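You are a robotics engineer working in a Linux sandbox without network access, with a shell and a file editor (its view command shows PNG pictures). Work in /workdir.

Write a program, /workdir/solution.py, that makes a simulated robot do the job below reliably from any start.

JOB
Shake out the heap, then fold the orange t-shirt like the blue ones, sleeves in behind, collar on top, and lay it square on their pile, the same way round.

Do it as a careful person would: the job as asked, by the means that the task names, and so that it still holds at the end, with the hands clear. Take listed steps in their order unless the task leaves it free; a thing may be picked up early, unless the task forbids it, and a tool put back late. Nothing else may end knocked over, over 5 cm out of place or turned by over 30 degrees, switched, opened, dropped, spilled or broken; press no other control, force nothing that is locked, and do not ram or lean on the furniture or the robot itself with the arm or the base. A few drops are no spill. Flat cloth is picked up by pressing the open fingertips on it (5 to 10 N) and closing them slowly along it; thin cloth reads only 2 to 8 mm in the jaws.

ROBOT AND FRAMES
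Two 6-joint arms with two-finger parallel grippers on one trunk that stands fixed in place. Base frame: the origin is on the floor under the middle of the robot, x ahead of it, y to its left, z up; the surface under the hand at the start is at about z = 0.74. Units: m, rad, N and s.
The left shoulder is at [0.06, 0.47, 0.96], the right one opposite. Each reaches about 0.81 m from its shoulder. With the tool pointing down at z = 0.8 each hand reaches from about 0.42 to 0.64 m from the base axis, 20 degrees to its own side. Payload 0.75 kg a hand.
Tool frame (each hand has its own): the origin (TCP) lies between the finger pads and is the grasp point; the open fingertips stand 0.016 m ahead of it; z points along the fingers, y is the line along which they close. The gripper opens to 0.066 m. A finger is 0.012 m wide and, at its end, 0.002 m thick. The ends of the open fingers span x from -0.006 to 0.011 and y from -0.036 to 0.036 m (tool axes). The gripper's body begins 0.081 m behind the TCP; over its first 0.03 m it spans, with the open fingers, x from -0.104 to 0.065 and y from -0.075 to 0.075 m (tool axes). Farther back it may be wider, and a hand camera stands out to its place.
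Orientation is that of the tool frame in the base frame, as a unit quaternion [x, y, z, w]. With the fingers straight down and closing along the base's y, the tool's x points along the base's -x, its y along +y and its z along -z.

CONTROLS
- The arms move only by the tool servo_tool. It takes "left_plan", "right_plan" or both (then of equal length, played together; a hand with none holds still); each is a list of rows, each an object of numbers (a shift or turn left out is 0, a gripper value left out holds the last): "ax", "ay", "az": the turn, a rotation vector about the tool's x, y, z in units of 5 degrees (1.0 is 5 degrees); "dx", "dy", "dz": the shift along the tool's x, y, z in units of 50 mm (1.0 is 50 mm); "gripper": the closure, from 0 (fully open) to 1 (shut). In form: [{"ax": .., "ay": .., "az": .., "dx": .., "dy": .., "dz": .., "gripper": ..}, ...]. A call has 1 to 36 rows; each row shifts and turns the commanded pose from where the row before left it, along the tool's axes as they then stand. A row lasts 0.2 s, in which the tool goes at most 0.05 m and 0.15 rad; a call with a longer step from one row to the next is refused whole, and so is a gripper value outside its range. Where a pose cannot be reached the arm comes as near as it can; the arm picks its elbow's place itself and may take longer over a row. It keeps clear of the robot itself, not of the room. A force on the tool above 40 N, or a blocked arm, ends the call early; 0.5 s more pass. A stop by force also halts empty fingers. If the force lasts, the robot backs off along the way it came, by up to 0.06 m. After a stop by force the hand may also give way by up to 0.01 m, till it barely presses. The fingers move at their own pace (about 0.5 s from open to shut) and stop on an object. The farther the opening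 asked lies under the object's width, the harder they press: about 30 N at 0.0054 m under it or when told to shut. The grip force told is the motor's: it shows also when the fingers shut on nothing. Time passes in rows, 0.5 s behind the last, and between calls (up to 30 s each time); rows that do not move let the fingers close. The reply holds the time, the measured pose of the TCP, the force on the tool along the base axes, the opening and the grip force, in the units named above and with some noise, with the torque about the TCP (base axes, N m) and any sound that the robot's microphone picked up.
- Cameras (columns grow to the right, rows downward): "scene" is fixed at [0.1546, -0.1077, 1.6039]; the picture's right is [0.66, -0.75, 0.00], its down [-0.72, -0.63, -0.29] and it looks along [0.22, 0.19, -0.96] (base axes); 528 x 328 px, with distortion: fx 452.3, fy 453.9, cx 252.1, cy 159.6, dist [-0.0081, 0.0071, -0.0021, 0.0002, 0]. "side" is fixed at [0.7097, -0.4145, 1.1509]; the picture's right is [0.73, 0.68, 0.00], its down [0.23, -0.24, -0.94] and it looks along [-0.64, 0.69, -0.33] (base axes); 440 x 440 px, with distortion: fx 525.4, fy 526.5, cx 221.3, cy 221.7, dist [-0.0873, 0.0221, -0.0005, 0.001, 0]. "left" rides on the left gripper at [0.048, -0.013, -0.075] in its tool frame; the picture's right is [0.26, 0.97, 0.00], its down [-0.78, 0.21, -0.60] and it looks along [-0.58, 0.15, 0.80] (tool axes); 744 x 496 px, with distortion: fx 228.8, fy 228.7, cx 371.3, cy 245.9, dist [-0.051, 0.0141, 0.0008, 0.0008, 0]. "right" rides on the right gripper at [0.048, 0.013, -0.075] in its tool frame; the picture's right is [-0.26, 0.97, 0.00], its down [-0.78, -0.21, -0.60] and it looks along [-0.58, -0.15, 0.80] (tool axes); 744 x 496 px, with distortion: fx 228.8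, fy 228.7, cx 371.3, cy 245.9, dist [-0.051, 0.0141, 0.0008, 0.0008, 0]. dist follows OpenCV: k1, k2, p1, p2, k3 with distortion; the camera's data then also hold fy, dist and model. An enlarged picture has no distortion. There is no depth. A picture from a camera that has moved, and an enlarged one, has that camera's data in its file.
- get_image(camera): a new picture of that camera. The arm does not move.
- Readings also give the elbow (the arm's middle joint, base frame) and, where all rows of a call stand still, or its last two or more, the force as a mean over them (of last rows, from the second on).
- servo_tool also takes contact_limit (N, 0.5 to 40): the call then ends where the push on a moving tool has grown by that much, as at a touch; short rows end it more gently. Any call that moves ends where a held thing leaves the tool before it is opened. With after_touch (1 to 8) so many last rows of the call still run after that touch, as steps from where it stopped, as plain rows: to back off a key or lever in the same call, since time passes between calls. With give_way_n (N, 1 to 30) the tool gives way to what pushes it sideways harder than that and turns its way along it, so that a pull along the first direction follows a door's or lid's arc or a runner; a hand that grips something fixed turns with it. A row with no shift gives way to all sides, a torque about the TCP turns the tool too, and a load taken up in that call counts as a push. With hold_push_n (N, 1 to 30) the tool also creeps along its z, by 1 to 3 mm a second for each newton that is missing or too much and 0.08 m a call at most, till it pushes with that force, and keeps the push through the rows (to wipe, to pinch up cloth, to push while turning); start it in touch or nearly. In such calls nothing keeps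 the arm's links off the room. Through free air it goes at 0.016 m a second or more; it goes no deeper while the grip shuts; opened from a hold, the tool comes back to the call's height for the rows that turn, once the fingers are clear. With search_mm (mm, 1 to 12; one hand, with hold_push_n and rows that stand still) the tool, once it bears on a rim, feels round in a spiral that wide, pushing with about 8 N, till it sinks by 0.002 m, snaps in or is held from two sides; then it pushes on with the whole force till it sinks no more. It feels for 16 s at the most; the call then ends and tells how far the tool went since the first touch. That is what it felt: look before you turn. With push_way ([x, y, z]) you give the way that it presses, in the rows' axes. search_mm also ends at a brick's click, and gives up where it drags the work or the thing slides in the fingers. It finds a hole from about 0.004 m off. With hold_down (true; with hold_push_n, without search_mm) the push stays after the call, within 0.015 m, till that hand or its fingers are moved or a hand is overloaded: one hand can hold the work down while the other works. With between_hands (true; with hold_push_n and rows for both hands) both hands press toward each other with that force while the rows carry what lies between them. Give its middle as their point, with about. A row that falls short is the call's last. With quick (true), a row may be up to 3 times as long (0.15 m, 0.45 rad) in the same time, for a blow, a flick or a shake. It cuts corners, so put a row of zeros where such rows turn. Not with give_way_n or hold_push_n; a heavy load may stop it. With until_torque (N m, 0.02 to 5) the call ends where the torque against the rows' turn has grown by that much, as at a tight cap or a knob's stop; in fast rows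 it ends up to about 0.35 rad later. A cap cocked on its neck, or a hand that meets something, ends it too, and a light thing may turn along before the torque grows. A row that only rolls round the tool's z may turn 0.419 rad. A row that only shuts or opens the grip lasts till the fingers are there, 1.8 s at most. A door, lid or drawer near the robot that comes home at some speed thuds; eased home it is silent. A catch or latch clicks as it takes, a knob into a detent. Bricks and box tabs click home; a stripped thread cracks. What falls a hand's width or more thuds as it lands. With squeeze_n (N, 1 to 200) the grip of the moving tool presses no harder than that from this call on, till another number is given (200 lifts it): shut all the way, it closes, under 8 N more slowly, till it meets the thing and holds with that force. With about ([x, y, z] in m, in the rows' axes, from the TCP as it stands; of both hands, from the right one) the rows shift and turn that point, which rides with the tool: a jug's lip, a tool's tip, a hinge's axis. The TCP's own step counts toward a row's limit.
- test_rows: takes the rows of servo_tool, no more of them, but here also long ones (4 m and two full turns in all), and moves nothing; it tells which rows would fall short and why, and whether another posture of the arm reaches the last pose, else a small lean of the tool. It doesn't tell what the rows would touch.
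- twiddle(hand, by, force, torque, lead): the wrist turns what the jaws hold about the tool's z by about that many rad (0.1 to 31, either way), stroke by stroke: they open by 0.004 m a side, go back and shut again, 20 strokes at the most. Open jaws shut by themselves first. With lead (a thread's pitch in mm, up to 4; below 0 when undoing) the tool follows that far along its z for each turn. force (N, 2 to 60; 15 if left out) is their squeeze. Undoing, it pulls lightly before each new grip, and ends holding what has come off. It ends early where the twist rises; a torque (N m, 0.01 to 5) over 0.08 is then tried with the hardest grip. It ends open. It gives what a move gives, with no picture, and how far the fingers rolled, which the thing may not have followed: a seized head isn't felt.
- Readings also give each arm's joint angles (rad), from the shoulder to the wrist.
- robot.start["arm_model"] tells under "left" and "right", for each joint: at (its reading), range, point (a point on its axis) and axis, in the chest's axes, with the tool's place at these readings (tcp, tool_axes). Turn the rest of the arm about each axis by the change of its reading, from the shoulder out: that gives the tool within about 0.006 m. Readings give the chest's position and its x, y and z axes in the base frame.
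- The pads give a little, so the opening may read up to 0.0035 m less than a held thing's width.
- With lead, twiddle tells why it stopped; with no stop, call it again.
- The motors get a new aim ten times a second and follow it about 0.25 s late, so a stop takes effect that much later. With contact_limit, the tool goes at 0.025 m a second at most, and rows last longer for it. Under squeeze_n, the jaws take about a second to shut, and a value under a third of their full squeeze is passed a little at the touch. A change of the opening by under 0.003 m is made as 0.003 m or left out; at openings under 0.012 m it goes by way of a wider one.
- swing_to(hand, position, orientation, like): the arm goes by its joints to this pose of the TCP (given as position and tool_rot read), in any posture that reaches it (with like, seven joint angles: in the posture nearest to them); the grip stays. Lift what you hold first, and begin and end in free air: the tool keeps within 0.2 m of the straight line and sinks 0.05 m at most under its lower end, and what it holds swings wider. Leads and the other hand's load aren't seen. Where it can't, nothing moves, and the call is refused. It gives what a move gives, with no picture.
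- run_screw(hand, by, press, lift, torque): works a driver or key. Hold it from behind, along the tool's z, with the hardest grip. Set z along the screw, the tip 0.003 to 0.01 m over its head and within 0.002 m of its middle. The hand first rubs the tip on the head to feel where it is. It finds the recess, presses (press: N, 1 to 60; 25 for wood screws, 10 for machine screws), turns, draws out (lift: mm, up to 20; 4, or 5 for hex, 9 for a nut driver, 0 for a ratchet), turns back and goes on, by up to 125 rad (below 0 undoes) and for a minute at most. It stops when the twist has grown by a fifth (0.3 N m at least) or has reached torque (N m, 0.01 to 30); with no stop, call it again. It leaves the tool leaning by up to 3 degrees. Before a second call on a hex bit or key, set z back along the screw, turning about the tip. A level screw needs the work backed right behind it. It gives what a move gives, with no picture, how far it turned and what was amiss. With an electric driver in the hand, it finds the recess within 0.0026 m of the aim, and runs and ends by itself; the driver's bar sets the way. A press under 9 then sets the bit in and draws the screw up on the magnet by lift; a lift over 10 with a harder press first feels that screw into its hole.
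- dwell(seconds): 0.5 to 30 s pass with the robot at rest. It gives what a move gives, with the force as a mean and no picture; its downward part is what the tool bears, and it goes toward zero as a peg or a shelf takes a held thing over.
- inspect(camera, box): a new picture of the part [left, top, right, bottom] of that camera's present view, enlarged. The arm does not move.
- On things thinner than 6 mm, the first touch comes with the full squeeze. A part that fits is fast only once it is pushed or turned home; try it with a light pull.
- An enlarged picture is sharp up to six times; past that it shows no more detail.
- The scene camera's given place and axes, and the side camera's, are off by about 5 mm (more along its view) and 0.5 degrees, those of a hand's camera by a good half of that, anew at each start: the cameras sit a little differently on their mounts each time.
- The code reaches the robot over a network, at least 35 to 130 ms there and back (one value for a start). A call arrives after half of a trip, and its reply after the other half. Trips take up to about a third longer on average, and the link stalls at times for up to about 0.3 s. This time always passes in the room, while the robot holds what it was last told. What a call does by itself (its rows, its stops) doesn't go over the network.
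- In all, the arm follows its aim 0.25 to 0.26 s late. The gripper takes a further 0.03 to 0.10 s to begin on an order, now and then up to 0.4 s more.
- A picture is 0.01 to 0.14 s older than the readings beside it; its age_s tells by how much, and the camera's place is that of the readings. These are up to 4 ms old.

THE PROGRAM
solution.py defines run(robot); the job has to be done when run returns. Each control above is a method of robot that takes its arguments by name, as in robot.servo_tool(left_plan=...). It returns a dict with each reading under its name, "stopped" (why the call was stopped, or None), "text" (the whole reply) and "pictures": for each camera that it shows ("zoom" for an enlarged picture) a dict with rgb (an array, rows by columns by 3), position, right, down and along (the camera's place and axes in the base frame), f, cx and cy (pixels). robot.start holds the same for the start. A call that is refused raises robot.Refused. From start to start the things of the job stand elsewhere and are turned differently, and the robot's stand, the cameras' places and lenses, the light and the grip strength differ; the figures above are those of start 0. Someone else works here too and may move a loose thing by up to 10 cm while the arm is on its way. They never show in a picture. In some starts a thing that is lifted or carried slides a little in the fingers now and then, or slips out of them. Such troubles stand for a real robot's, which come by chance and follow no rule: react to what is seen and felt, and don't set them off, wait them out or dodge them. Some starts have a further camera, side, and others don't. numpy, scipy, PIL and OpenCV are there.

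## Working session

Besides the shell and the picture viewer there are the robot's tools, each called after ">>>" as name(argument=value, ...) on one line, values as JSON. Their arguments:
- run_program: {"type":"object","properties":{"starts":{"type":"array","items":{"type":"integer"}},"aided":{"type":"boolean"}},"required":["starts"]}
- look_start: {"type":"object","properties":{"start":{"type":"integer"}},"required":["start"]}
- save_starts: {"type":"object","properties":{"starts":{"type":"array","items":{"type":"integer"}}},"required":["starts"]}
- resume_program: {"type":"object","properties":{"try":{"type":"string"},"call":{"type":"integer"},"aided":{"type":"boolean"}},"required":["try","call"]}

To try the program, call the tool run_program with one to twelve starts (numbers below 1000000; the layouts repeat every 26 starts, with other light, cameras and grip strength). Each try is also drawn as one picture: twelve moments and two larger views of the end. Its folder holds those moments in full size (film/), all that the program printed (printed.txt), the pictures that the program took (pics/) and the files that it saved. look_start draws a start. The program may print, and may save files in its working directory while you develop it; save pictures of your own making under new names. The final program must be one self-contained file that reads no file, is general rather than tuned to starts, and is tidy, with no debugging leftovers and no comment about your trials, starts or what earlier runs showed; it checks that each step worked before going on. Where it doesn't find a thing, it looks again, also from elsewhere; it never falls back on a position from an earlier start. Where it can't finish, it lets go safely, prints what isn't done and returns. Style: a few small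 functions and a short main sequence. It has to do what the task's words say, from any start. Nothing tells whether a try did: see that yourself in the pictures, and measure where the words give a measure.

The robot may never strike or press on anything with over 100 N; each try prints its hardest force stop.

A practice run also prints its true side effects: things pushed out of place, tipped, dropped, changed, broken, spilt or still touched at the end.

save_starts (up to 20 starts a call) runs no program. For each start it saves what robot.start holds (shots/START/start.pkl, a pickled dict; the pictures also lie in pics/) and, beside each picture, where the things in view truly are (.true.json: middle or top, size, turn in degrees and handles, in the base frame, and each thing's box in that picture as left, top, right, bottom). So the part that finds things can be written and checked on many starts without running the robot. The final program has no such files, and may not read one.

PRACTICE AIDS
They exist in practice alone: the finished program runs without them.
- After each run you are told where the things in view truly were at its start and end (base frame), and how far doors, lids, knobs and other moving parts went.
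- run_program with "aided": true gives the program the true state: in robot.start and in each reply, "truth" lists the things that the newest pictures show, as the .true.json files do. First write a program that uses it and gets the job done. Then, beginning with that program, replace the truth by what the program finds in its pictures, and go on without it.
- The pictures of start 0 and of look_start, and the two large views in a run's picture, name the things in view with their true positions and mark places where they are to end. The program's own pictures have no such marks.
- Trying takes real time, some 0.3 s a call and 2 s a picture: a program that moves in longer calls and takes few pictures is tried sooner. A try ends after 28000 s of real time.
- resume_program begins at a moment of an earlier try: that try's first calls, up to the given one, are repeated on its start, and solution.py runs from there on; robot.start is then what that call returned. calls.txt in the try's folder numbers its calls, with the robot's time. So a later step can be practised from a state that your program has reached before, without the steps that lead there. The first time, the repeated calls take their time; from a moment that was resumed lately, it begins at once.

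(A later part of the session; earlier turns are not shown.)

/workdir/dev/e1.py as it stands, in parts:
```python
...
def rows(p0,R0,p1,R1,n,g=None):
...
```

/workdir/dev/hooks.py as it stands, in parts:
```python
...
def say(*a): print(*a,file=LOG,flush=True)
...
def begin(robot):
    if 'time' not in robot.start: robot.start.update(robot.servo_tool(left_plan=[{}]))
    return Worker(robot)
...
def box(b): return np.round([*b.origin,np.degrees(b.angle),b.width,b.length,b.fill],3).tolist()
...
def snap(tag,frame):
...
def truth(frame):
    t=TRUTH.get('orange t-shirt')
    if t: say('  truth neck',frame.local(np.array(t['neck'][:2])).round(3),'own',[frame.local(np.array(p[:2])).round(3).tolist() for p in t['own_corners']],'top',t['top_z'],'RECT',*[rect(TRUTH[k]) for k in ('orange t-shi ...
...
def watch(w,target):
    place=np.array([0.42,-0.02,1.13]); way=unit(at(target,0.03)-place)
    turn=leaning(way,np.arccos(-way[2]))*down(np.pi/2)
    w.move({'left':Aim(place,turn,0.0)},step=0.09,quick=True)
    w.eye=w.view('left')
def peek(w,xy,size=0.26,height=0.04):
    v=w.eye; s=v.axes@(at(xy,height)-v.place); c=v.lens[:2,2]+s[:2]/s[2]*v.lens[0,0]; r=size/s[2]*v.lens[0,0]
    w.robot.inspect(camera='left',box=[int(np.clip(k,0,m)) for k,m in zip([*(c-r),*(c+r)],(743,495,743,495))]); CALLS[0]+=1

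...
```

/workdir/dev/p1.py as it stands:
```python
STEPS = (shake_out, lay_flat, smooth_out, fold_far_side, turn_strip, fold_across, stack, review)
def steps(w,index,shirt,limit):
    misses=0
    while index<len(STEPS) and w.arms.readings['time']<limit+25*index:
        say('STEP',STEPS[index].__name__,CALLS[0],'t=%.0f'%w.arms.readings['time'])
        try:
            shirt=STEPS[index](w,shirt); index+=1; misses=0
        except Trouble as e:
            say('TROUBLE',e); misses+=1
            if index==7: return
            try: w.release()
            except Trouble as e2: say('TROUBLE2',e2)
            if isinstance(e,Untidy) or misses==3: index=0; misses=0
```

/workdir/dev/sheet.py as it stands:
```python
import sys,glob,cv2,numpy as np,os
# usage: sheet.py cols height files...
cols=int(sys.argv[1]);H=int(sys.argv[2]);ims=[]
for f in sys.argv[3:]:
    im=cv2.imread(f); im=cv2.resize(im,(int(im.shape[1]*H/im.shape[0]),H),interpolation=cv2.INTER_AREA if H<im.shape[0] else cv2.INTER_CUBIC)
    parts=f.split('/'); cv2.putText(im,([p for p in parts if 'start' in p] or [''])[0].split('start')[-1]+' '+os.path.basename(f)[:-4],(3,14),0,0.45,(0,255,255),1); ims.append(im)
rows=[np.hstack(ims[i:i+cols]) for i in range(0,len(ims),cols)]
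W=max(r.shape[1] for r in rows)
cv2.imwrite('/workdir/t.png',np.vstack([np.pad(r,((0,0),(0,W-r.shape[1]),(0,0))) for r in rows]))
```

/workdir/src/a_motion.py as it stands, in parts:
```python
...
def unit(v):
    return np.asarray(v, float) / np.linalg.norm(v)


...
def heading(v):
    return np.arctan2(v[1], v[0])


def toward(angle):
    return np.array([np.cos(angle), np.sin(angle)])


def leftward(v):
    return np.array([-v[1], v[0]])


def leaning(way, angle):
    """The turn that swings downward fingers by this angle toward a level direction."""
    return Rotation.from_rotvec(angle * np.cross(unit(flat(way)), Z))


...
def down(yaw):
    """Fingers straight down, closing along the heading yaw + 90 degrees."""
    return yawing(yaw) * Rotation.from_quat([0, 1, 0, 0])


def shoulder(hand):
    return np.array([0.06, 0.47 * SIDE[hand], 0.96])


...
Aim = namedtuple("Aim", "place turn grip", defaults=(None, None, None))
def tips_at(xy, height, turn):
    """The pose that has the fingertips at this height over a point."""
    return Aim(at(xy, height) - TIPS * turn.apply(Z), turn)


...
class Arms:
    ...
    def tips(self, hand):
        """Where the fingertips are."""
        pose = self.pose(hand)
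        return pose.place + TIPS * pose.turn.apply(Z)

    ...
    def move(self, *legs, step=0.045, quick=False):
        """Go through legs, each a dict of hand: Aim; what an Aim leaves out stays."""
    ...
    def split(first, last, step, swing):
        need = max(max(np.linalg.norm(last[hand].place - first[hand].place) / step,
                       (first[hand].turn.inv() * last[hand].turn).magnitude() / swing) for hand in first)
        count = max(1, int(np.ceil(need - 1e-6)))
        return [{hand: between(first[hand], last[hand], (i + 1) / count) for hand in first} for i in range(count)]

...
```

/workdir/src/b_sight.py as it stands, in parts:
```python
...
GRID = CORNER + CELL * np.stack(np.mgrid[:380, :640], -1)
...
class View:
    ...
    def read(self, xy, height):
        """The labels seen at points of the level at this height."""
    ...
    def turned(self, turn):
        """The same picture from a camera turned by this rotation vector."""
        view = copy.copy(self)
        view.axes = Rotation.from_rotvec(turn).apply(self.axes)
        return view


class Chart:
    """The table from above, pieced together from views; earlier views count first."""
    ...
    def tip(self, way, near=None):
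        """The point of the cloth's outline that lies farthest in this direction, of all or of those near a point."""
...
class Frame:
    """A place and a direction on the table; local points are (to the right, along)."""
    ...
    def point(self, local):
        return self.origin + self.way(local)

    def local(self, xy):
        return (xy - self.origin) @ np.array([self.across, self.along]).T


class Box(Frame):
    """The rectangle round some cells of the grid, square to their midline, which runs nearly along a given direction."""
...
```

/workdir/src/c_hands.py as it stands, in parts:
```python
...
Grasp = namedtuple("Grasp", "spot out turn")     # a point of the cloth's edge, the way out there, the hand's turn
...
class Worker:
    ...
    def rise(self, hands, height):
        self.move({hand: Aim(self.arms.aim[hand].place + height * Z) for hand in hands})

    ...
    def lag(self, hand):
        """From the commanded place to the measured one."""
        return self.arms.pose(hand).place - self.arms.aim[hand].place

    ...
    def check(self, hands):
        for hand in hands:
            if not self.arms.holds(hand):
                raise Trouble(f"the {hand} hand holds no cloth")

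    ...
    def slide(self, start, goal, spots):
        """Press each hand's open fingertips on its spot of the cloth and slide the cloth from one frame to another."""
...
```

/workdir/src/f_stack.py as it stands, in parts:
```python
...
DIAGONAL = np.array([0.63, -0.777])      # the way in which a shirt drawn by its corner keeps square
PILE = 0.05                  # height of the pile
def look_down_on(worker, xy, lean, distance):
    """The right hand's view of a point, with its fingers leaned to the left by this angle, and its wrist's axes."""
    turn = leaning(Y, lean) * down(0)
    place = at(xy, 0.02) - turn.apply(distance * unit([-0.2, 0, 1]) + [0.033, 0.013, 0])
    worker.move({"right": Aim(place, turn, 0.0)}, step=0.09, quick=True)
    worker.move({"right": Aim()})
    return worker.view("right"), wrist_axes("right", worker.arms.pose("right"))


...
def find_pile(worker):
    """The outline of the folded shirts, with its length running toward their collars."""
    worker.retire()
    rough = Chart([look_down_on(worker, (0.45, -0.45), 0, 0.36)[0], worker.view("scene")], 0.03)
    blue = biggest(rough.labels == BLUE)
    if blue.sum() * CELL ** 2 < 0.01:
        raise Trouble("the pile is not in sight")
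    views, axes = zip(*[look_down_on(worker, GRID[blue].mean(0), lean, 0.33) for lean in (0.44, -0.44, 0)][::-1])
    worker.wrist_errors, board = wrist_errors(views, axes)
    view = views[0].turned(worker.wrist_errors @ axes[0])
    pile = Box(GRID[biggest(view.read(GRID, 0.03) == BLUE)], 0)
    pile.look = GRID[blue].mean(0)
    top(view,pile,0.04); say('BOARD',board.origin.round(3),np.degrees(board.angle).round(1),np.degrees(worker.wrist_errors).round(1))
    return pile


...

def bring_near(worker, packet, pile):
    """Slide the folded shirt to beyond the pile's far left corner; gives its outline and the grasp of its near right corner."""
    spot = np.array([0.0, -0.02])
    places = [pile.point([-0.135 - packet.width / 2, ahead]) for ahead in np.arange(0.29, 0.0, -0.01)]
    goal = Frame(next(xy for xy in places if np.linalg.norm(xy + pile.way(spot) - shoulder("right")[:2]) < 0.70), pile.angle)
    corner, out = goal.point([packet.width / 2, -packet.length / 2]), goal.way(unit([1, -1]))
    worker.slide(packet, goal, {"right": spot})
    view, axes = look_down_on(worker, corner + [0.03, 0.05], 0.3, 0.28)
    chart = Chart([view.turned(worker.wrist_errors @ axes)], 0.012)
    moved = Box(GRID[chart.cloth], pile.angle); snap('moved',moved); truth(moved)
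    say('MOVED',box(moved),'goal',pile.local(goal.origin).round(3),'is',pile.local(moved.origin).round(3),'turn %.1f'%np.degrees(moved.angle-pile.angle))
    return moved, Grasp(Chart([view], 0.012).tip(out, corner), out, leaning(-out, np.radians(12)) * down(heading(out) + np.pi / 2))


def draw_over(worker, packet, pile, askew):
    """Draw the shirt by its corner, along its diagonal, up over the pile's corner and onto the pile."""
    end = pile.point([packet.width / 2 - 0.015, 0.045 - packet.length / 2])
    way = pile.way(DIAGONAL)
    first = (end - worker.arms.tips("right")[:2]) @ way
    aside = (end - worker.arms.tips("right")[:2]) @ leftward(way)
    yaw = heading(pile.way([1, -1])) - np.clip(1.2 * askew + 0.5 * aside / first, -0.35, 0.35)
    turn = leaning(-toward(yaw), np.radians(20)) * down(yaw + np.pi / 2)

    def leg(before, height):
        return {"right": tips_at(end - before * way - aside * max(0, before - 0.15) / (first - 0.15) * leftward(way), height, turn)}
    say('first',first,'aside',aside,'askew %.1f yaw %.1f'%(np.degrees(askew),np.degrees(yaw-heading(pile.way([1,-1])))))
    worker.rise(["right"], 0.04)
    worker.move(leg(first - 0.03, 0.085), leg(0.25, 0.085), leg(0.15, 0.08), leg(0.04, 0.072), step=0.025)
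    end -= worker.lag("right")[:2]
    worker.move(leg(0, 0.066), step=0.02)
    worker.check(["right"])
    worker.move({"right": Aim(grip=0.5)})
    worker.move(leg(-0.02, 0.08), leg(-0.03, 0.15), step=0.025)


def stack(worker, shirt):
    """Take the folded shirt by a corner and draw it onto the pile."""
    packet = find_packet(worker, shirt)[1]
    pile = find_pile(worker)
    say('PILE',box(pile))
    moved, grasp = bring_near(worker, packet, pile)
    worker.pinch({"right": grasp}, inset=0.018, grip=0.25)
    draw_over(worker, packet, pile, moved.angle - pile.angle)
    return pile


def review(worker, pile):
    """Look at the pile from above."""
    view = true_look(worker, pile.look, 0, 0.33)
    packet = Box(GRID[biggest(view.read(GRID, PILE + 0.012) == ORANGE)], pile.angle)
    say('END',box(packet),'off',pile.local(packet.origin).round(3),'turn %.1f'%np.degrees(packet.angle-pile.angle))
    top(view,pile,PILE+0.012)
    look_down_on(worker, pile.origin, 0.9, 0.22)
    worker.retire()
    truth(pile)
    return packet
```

View /workdir/t.png

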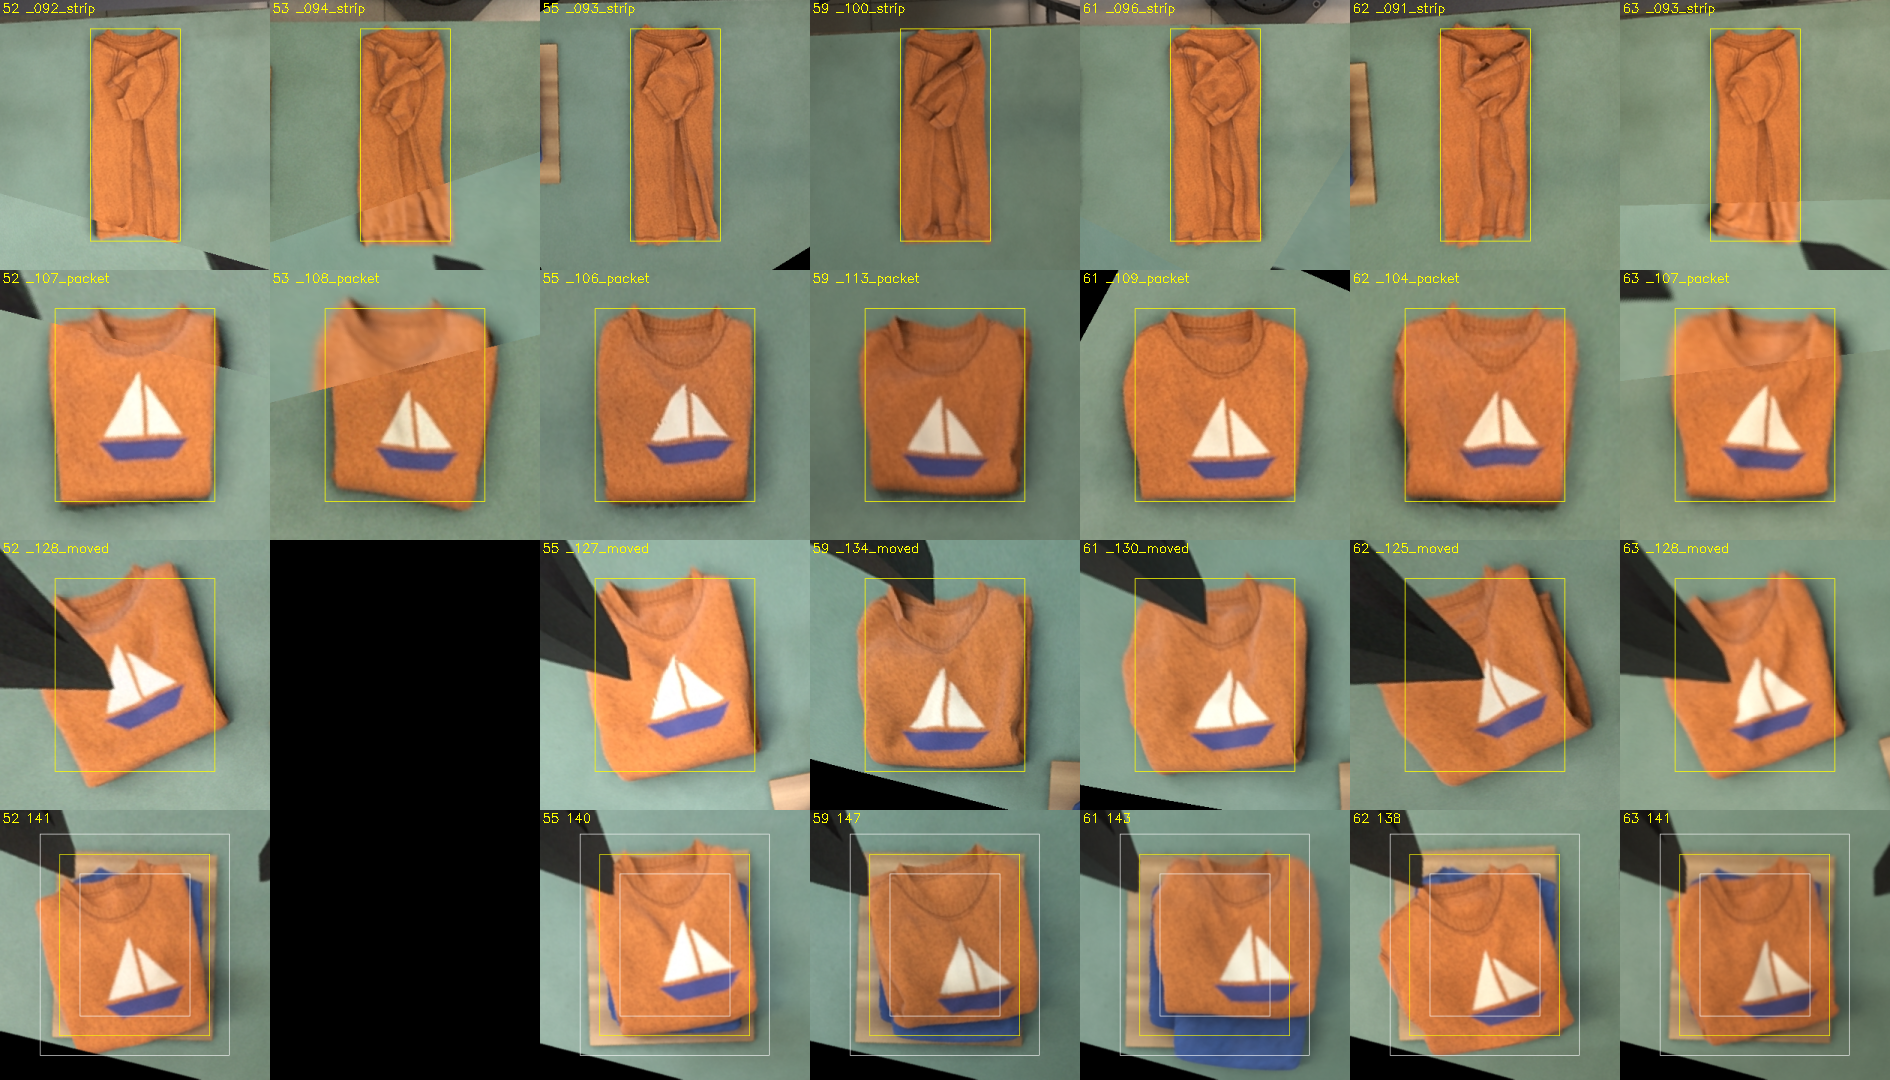

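```bash
cd /workdir && cat charts; for s in 54 56 57 58 60; do echo == $s; grep -E "top|STEP|TROUBLE|NO|ok:|shift|spread |corner|tips" runs/062_start$s/log.txt | cut -c1-170 | grep -v '^[0-9]'; done
```

```text
#!/usr/bin/env python3
# charts RUN [maxcols] [H] : one row of charts per start
import sys,glob,cv2,numpy as np,os
run=sys.argv[1]; n=int(sys.argv[2]) if len(sys.argv)>2 else 8; H=int(sys.argv[3]) if len(sys.argv)>3 else 190; rows=[]
for d in sorted(glob.glob(f'/workdir/runs/{run}_*'),key=lambda d:int(d.split('start')[-1])):
    ims=[]
    for f in sorted(glob.glob(d+'/chart_*.png'))[-n:]:
        im=cv2.imread(f); im=cv2.resize(im,(int(im.shape[1]*H/im.shape[0]),H),interpolation=cv2.INTER_AREA); cv2.putText(im,d.split('start')[-1]+' '+f[-7:-4],(2,12),0,.45,(0,255,255)); ims.append(im)
    if ims: rows.append(np.hstack(ims))
W=max(r.shape[1] for r in rows)
cv2.imwrite('/workdir/t.png',np.vstack([np.pad(r,((0,0),(0,W-r.shape[1]),(0,0))) for r in rows]))
== 54
STEP shake_out 2 t=2
top -1 188 0.344
  edge shift left 1 0 spot [ 0.285 -0.042] lean 0 off 0
  edge shift right 1 2 spot [ 0.315 -0.01 ] lean 0 off 0
  edge shift left 0 0 spot [0.33  0.102] lean 0 off 0
STEP lay_flat 42 t=66
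  ok: the shirt has not fallen open 0.76
corner [0.13 0.03]
  edge shift left -4 0 spot [0.508 0.024] lean 15 off 0
spread [ 0.45  -0.249] 100 0.47 False
  tips [array([0.248, 0.085, 0.753]), array([ 0.358, -0.252,  0.751])] [array([-0.142,  0.363]), array([-0.091,  0.012])] 0.5345911949685535
TROUBLE the shirt does not lie flat on its face
STEP lay_flat 64 t=98
  ok: the shirt has not fallen open 0.792
  edge shift left -2 1 spot [0.583 0.115] lean 15 off 0
  edge shift right -2 1 spot [ 0.592 -0.18 ] lean 6 off 0
spread [ 0.466 -0.242] 108 0.36 True
  tips [array([0.247, 0.08 , 0.75 ]), array([ 0.355, -0.248,  0.747])] [array([-0.107,  0.374]), array([-0.107,  0.029])] 0.49056603773584906
TROUBLE the shirt does not lie flat on its face
STEP lay_flat 84 t=128
  ok: the shirt has not fallen open 0.744
  edge shift left 20 25 spot [0.549 0.119] lean 6 off 0
  edge shift right 0 0 spot [ 0.605 -0.17 ] lean 12 off 0
spread [ 0.486 -0.231] 112 0.51 False
  tips [array([0.247, 0.076, 0.751]), array([ 0.356, -0.243,  0.75 ])] [array([-0.107,  0.374]), array([-0.125,  0.038])] 0.4779874213836478
TROUBLE the shirt does not lie flat on its face
== 56
STEP shake_out 3 t=2
top 1 253 0.312
  edge shift left 1 0 spot [0.35 0.09] lean 0 off 0
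  edge shift right 5 0 spot [0.383 0.012] lean 0 off 0
  edge shift left 1 -1 spot [ 0.335 -0.003] lean 0 off 0
STEP lay_flat 44 t=66
  NO: the shirt has not fallen open 0.488
TROUBLE the shirt has not fallen open
STEP shake_out 50 t=73
top -1 292 0.544
  edge shift left -7 3 spot [ 0.478 -0.02 ] lean 27 off 0
  edge shift right 6 0 spot [0.315 0.08 ] lean 12 off 0
  edge shift left -1 0 spot [0.322 0.03 ] lean 0 off 0
STEP lay_flat 92 t=139
  NO: the shirt has not fallen open 0.496
TROUBLE the shirt has not fallen open
== 57
STEP shake_out 2 t=2
top 1 234 0.336
  edge shift left -2 0 spot [0.282 0.172] lean 0 off 0
  edge shift right 7 0 spot [ 0.305 -0.025] lean 0 off 0
  edge shift left 1 0 spot [0.298 0.055] lean 0 off 0
STEP lay_flat 42 t=68
  NO: the shirt has not fallen open 0.52
TROUBLE the shirt has not fallen open
STEP shake_out 48 t=74
top -1 304 0.488
  edge shift left 0 -1 spot [0.252 0.277] lean 0 off 0
  edge shift right 8 0 spot [ 0.288 -0.057] lean 0 off 0
  edge shift left 2 1 spot [0.302 0.075] lean 0 off 0
STEP lay_flat 91 t=140
  NO: the shirt has not fallen open 0.512
TROUBLE the shirt has not fallen open
== 58
STEP shake_out 2 t=2
top -1 12 0.344
  edge shift left 5 0 spot [0.35  0.088] lean 0 off 0
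  edge shift right 2 -1 spot [ 0.378 -0.037] lean 0 off 0
  edge shift left 11 0 spot [0.358 0.04 ] lean 0 off 0
STEP lay_flat 43 t=66
  NO: the shirt has not fallen open 0.432
TROUBLE the shirt has not fallen open
STEP shake_out 49 t=73
top 1 48 0.48
  edge shift left 0 1 spot [0.277 0.33 ] lean 0 off 0
  edge shift right 2 -1 spot [ 0.34  -0.032] lean 0 off 0
  edge shift left 17 0 spot [ 0.38  -0.062] lean 21 off 0
STEP lay_flat 96 t=142
  ok: the shirt has not fallen open 0.616
corner [-0.11   0.015]
TROUBLE the right hand has not got the hem's corner
STEP lay_flat 102 t=148
  ok: the shirt has not fallen open 0.616
  edge shift left -6 1 spot [0.497 0.266] lean 0 off 0
  edge shift right -16 -5 spot [ 0.555 -0.047] lean 21 off 0
spread [ 0.456 -0.258] 94 0.77 False
  tips [array([0.249, 0.089, 0.752]), array([ 0.352, -0.249,  0.749])] [array([-0.181,  0.363]), array([-0.103,  0.018])] 0.9371069182389937
STEP smooth_out 123 t=180
STEP fold_far_side 129 t=188
  truth neck [-0.011  0.441] own [[-0.019, 0.025], [0.134, 0.005], [0.205, 0.311], [0.055, 0.374]] top 0.782 RECT [[0.351, 0.184], [0.392, -0.255], [0.597, -0.236], [0.62
  ok: the shirt does not lie flat on its face 0.774 [1.    1.    0.922]
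  ok: the near side is not folded straight 0.003 [-0.069 -0.082]
  edge shift left 18 -1 spot [0.655 0.078] lean 48 off 10
  edge shift right -21 0 spot [ 0.613 -0.22 ] lean 12 off 10
STEP turn_strip 142 t=203
  truth neck [-0.021  0.222] own [[-0.026, -0.193], [0.026, -0.203], [-0.012, 0.077], [0.046, 0.152]] top 0.781 RECT [[0.349, 0.184], [0.405, -0.254], [0.531, -0.24], [0.
  NO: the sides are not folded in neatly [ 0.448 -0.035 98.177  0.194  0.459  0.861]
TROUBLE the sides are not folded in neatly
== 60
STEP shake_out 2 t=2
top 1 251 0.344
  edge shift left -4 0 spot [ 0.31  -0.073] lean 6 off 0
  edge shift right 3 0 spot [ 0.338 -0.05 ] lean 0 off 0
  edge shift left 0 20 spot [0.285 0.083] lean 0 off 0
STEP lay_flat 43 t=66
  ok: the shirt has not fallen open 0.976
corner [0.118 0.025]
  edge shift left -31 0 spot [ 0.568 -0.026] lean 54 off 10
spread [ 0.467 -0.251] 101 0.45 False
  tips [array([0.248, 0.075, 0.751]), array([ 0.35 , -0.244,  0.747])] [array([-0.155,  0.361]), array([-0.114,  0.029])] 0.5471698113207547
TROUBLE the shirt does not lie flat on its face
STEP lay_flat 65 t=104
  NO: the shirt has not fallen open 0.384
TROUBLE the shirt has not fallen open
STEP shake_out 66 t=104
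top 1 189 0.52
  edge shift left 4 9 spot [0.432 0.23 ] lean 0 off 0
  edge shift right 9 0 spot [ 0.31 -0.08] lean 0 off 0
  edge shift left -6 0 spot [0.375 0.035] lean 0 off 0
```

```bash
cd /workdir && cat > ch <<'E'
#!/usr/bin/env python3
# ch RUN starts [first] [n] [H]
import sys,glob,cv2,numpy as np
run=sys.argv[1]; a=int(sys.argv[3]) if len(sys.argv)>3 else 0; n=int(sys.argv[4]) if len(sys.argv)>4 else 9; H=int(sys.argv[5]) if len(sys.argv)>5 else 160; rows=[]
for s in sys.argv[2].split(','):
    d=f'/workdir/runs/{run}_start{s}'; ims=[]
    for f in sorted(glob.glob(d+'/chart_*.png'))[a:a+n]:
        im=cv2.imread(f); im=cv2.resize(im,(int(im.shape[1]*H/im.shape[0]),H),interpolation=cv2.INTER_AREA); cv2.putText(im,s+' '+f[-7:-4],(2,12),0,.45,(0,255,255)); ims.append(im)
    if ims: rows.append(np.hstack(ims))
W=max(r.shape[1] for r in rows)
cv2.imwrite('/workdir/t.png',np.vstack([np.pad(r,((0,0),(0,W-r.shape[1]),(0,0))) for r in rows]))
E
chmod +x ch; cat > sc <<'E'
#!/usr/bin/env python3
# sc RUN starts [first] [n] [W] : scene pictures
import sys,glob,cv2,numpy as np
run=sys.argv[1]; a=int(sys.argv[3]) if len(sys.argv)>3 else 0; n=int(sys.argv[4]) if len(sys.argv)>4 else 6; W=int(sys.argv[5]) if len(sys.argv)>5 else 330; rows=[]
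for s in sys.argv[2].split(','):
    d=f'/workdir/runs/{run}_start{s}'; ims=[]
    for f in sorted(glob.glob(d+'/pics/*scene.png'))[a:a+n]:
        im=cv2.imread(f); im=cv2.resize(im,(W,int(W*328/528)),interpolation=cv2.INTER_AREA); cv2.putText(im,s+' '+f.split('/')[-1][:3],(2,12),0,.45,(0,255,255)); ims.append(im)
    if ims: rows.append(np.hstack(ims))
W=max(r.shape[1] for r in rows)
cv2.imwrite('/workdir/t.png',np.vstack([np.pad(r,((0,0),(0,W-r.shape[1]),(0,0))) for r in rows]))
E
chmod +x sc; ls runs/062_start56/pics | tr '\n' ' '; ./sc 062 54,56,57,58,60,61 2 6 330
```

```text
000_left.json 000_left.png 000_right.json 000_right.png 000_scene.json 000_scene.png 000_side.json 000_side.png 002_scene.json 002_scene.png 003_right.json 003_right.png 004_scene.json 004_scene.png 005_right.json 005_right.png 006_scene.json 006_scene.png 009_left.json 009_left.png 018_scene.json 018_scene.png 021_right.json 021_right.png 034_scene.json 034_scene.png 037_left.json 037_left.png 054_scene.json 054_scene.png 055_left.json 055_left.png 060_scene.json 060_scene.png 061_left.json 061_left.png 062_scene.json 062_scene.png 065_left.json 065_left.png 074_scene.json 074_scene.png 077_right.json 077_right.png 090_scene.json 090_scene.png 093_left.json 093_left.png 111_scene.json 111_scene.png 112_left.json 112_left.png 
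```

View /workdir/t.png

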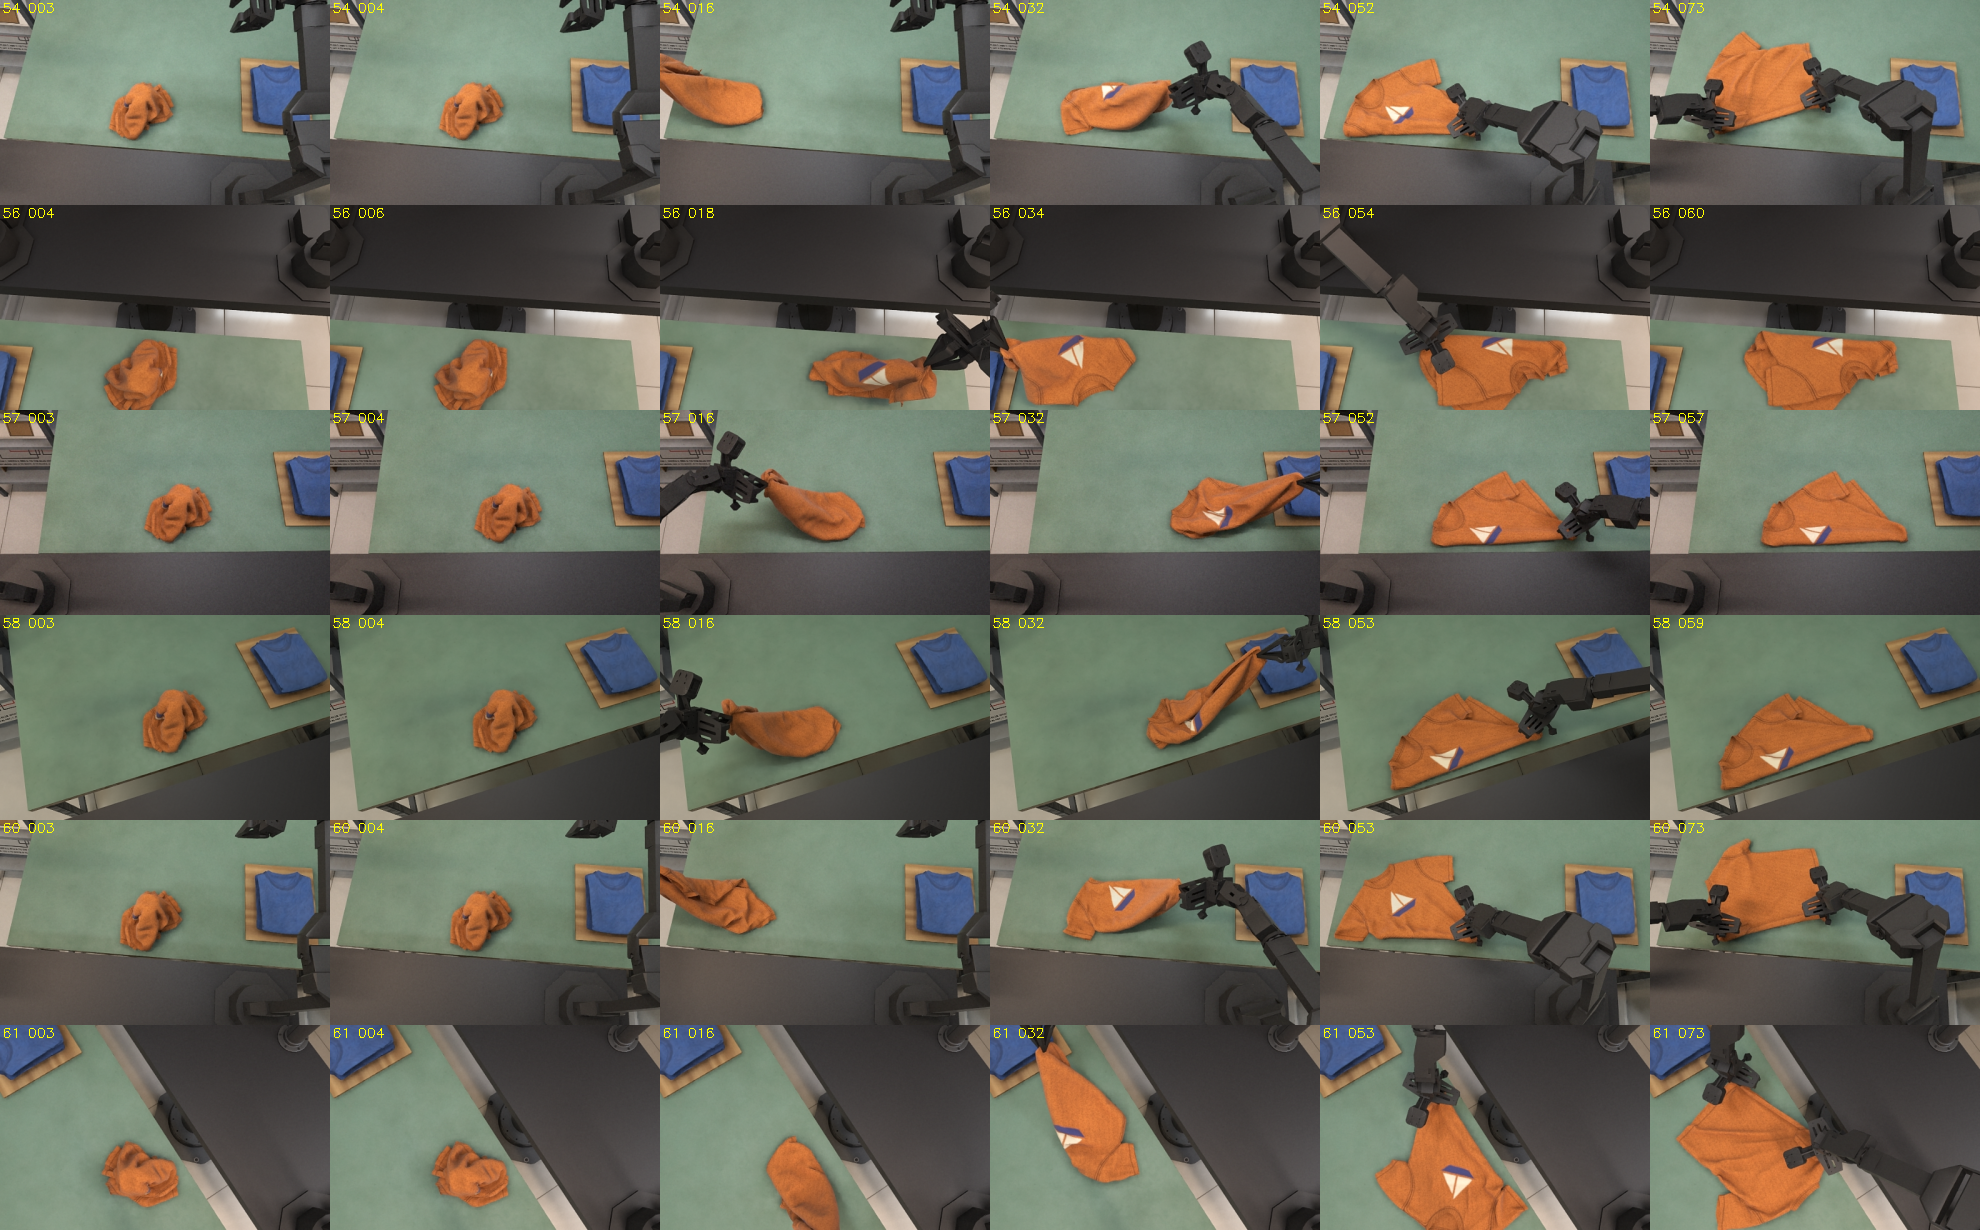

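```bash
cd /workdir && python3 - <<'E'
p='src/f_stack.py'; s=open(p).read()
s=s.replace("distance * unit([-0.2, 0, 1])","distance * unit([-0.17, -0.14, 1])")
s=s.replace("for lean in (0.44, -0.44, 0)]","for lean in (0.44, -0.44, 0)]").replace("lean, 0.33)","lean, 0.35)").replace("pile.look, 0, 0.33","pile.look, 0, 0.35")
a=s.index('def bring_near'); b=s.index('def stack(')
s=s[:a]+'''def bring_near(worker, packet, pile):
    """Slide the folded shirt to beyond the pile's far left corner; gives its outline and the grasp of its near right corner."""
    spot = np.array([0.0, -0.02])
    places = [pile.point([-0.125 - packet.width / 2, ahead]) for ahead in np.arange(0.30, 0.0, -0.01)]
    place = next(xy for xy in places if np.linalg.norm(xy + pile.way(spot) - shoulder("right")[:2]) < 0.715)
    goal = Frame(place, pile.angle - 0.8 * max(0, heading(pile.origin - place) - heading(pile.way(DIAGONAL))))
    corner, out = goal.point([packet.width / 2, -packet.length / 2]), goal.way(unit([1, -1]))
    worker.slide(packet, goal, {"right": spot})
    view, axes = look_down_on(worker, goal.origin, 0.2, 0.35)
    chart = Chart([view.turned(worker.wrist_errors @ axes)], 0.012)
    moved = Box(GRID[chart.cloth], pile.angle); snap('moved',moved); truth(moved)
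    say('MOVED',box(moved),'goal',pile.local(goal.origin).round(3),np.degrees(goal.angle-pile.angle).round(1),'is',pile.local(moved.origin).round(3),'turn %.1f'%np.degrees(moved.angle-pile.angle))
    return moved, Grasp(Chart([view], 0.012).tip(out, corner), out, leaning(-out, np.radians(12)) * down(heading(out) + np.pi / 2))


HEIGHTS = (0.11, 0.13, 0.125, 0.09)


def draw_over(worker, packet, pile, askew, grasp):
    """Draw the shirt by its corner, along its diagonal, up over the pile's corner and onto the pile."""
    end = pile.point([packet.width / 2 - 0.015, 0.045 - packet.length / 2])
    way = pile.way(DIAGONAL)
    first = (end - worker.arms.tips("right")[:2]) @ way
    aside = (end - worker.arms.tips("right")[:2]) @ leftward(way)
    yaw = heading(grasp.out) - np.clip(1.5 * (askew + 0.8 * aside / first), -0.35, 0.35)
    turn = leaning(-toward(yaw), np.radians(20)) * down(yaw + np.pi / 2)

    def leg(before, height):
        return {"right": tips_at(end - before * way - aside * max(0, before - 0.15) / (first - 0.15) * leftward(way), height, turn)}
    say('first',first,'aside',aside,'askew %.1f yaw %.1f'%(np.degrees(askew),np.degrees(yaw-heading(grasp.out))))
    worker.rise(["right"], 0.04)
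    watch(worker,pile.point([-0.1,0.1])); mid=pile.point([-0.08,0.1])
    for before, height in zip((first - 0.04, 0.25, 0.15, 0.04), HEIGHTS):
        worker.move(leg(before, height), step=0.025); peek(worker,mid)
    end -= worker.lag("right")[:2]
    worker.move(leg(0, 0.066), step=0.02); peek(worker,mid)
    worker.check(["right"])
    worker.move({"right": Aim(grip=0.5)})
    worker.move(leg(-0.02, 0.08), leg(-0.03, 0.15), step=0.025)


'''+s[b:]
s=s.replace("moved.angle - pile.angle)\n    return pile","moved.angle - pile.angle, grasp)\n    return pile")
open(p,'w').write(s)
E
cat > dev/r6.py <<'E'
def run(robot):
    w=begin(robot); w.near_edge=0.245
    steps(w,6,Frame([0.4,0],0),1300)
E
cat > ez <<'E'
#!/bin/bash
cd /workdir; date; D=$(ls -d runs/* | tail -1); grep -E "${1:-END|TROUBLE|!!|^gap|^first|neatly|shift|PILE|MOVED}" $D/log.txt | cut -c1-190; python3 dev/sheet.py 5 330 $(ls $D/snap*.png | tail -2) $(ls $D/pics/*zoom*.png) $(ls $D/top*.png) $(ls $D/pics/*.png | tail -1)
E
chmod +x ez; ./mk dev/p1.py dev/r6.py; grep -n "STEP stack" runs/062_start61/log.txt; sed -n 104,112p runs/062_start61/calls.txt | cut -c1-150
```

```text
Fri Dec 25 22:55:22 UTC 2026
122:STEP stack 107 t=151
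104 145.8 s get_image
105 148.1 s servo_tool
106 149.8 s servo_tool
107 150.8 s servo_tool
108 153.9 s servo_tool
109 154.0 s get_image
110 155.5 s servo_tool
111 156.2 s servo_tool
112 156.3 s get_image
```

>>> resume_program(try="062_start61", call=108, aided=true)

```text
start 61: the program did not end by itself; ended at 9177 s after 20507 calls; force stops 0; side effects: none; picture: runs/063_start61/film.png
truly, at the start (base frame, m): orange t-shirt middle [0.379, 0.093, 0.774], its own corners (two of the hem, then the upper outer ends) [[0.31, 0.099, 0.742], [0.366, 0.093, 0.741], [0.397, -0.004, 0.741], [0.328, 0.18, 0.745]], the middle of its top edge [0.47, 0.078, 0.742], 21% lying open; folded blue t-shirt middle [0.463, -0.457, 0.779], turned -89.0 degrees
truly, at the end (base frame, m): orange t-shirt middle [0.725, -0.214, 0.754], its own corners (two of the hem, then the upper outer ends) [[0.809, -0.154, 0.748], [0.81, -0.242, 0.747], [0.714, -0.277, 0.75], [0.686, -0.194, 0.749]], the middle of its top edge [0.849, -0.198, 0.742], 28% lying open; folded blue t-shirt middle [0.463, -0.457, 0.779], turned -89.0 degrees; folded blue t-shirt middle [0.473, -0.453, 0.758], turned -91.0 degrees; pile board middle [0.468, -0.452, 0.744], turned -90.0 degrees
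```

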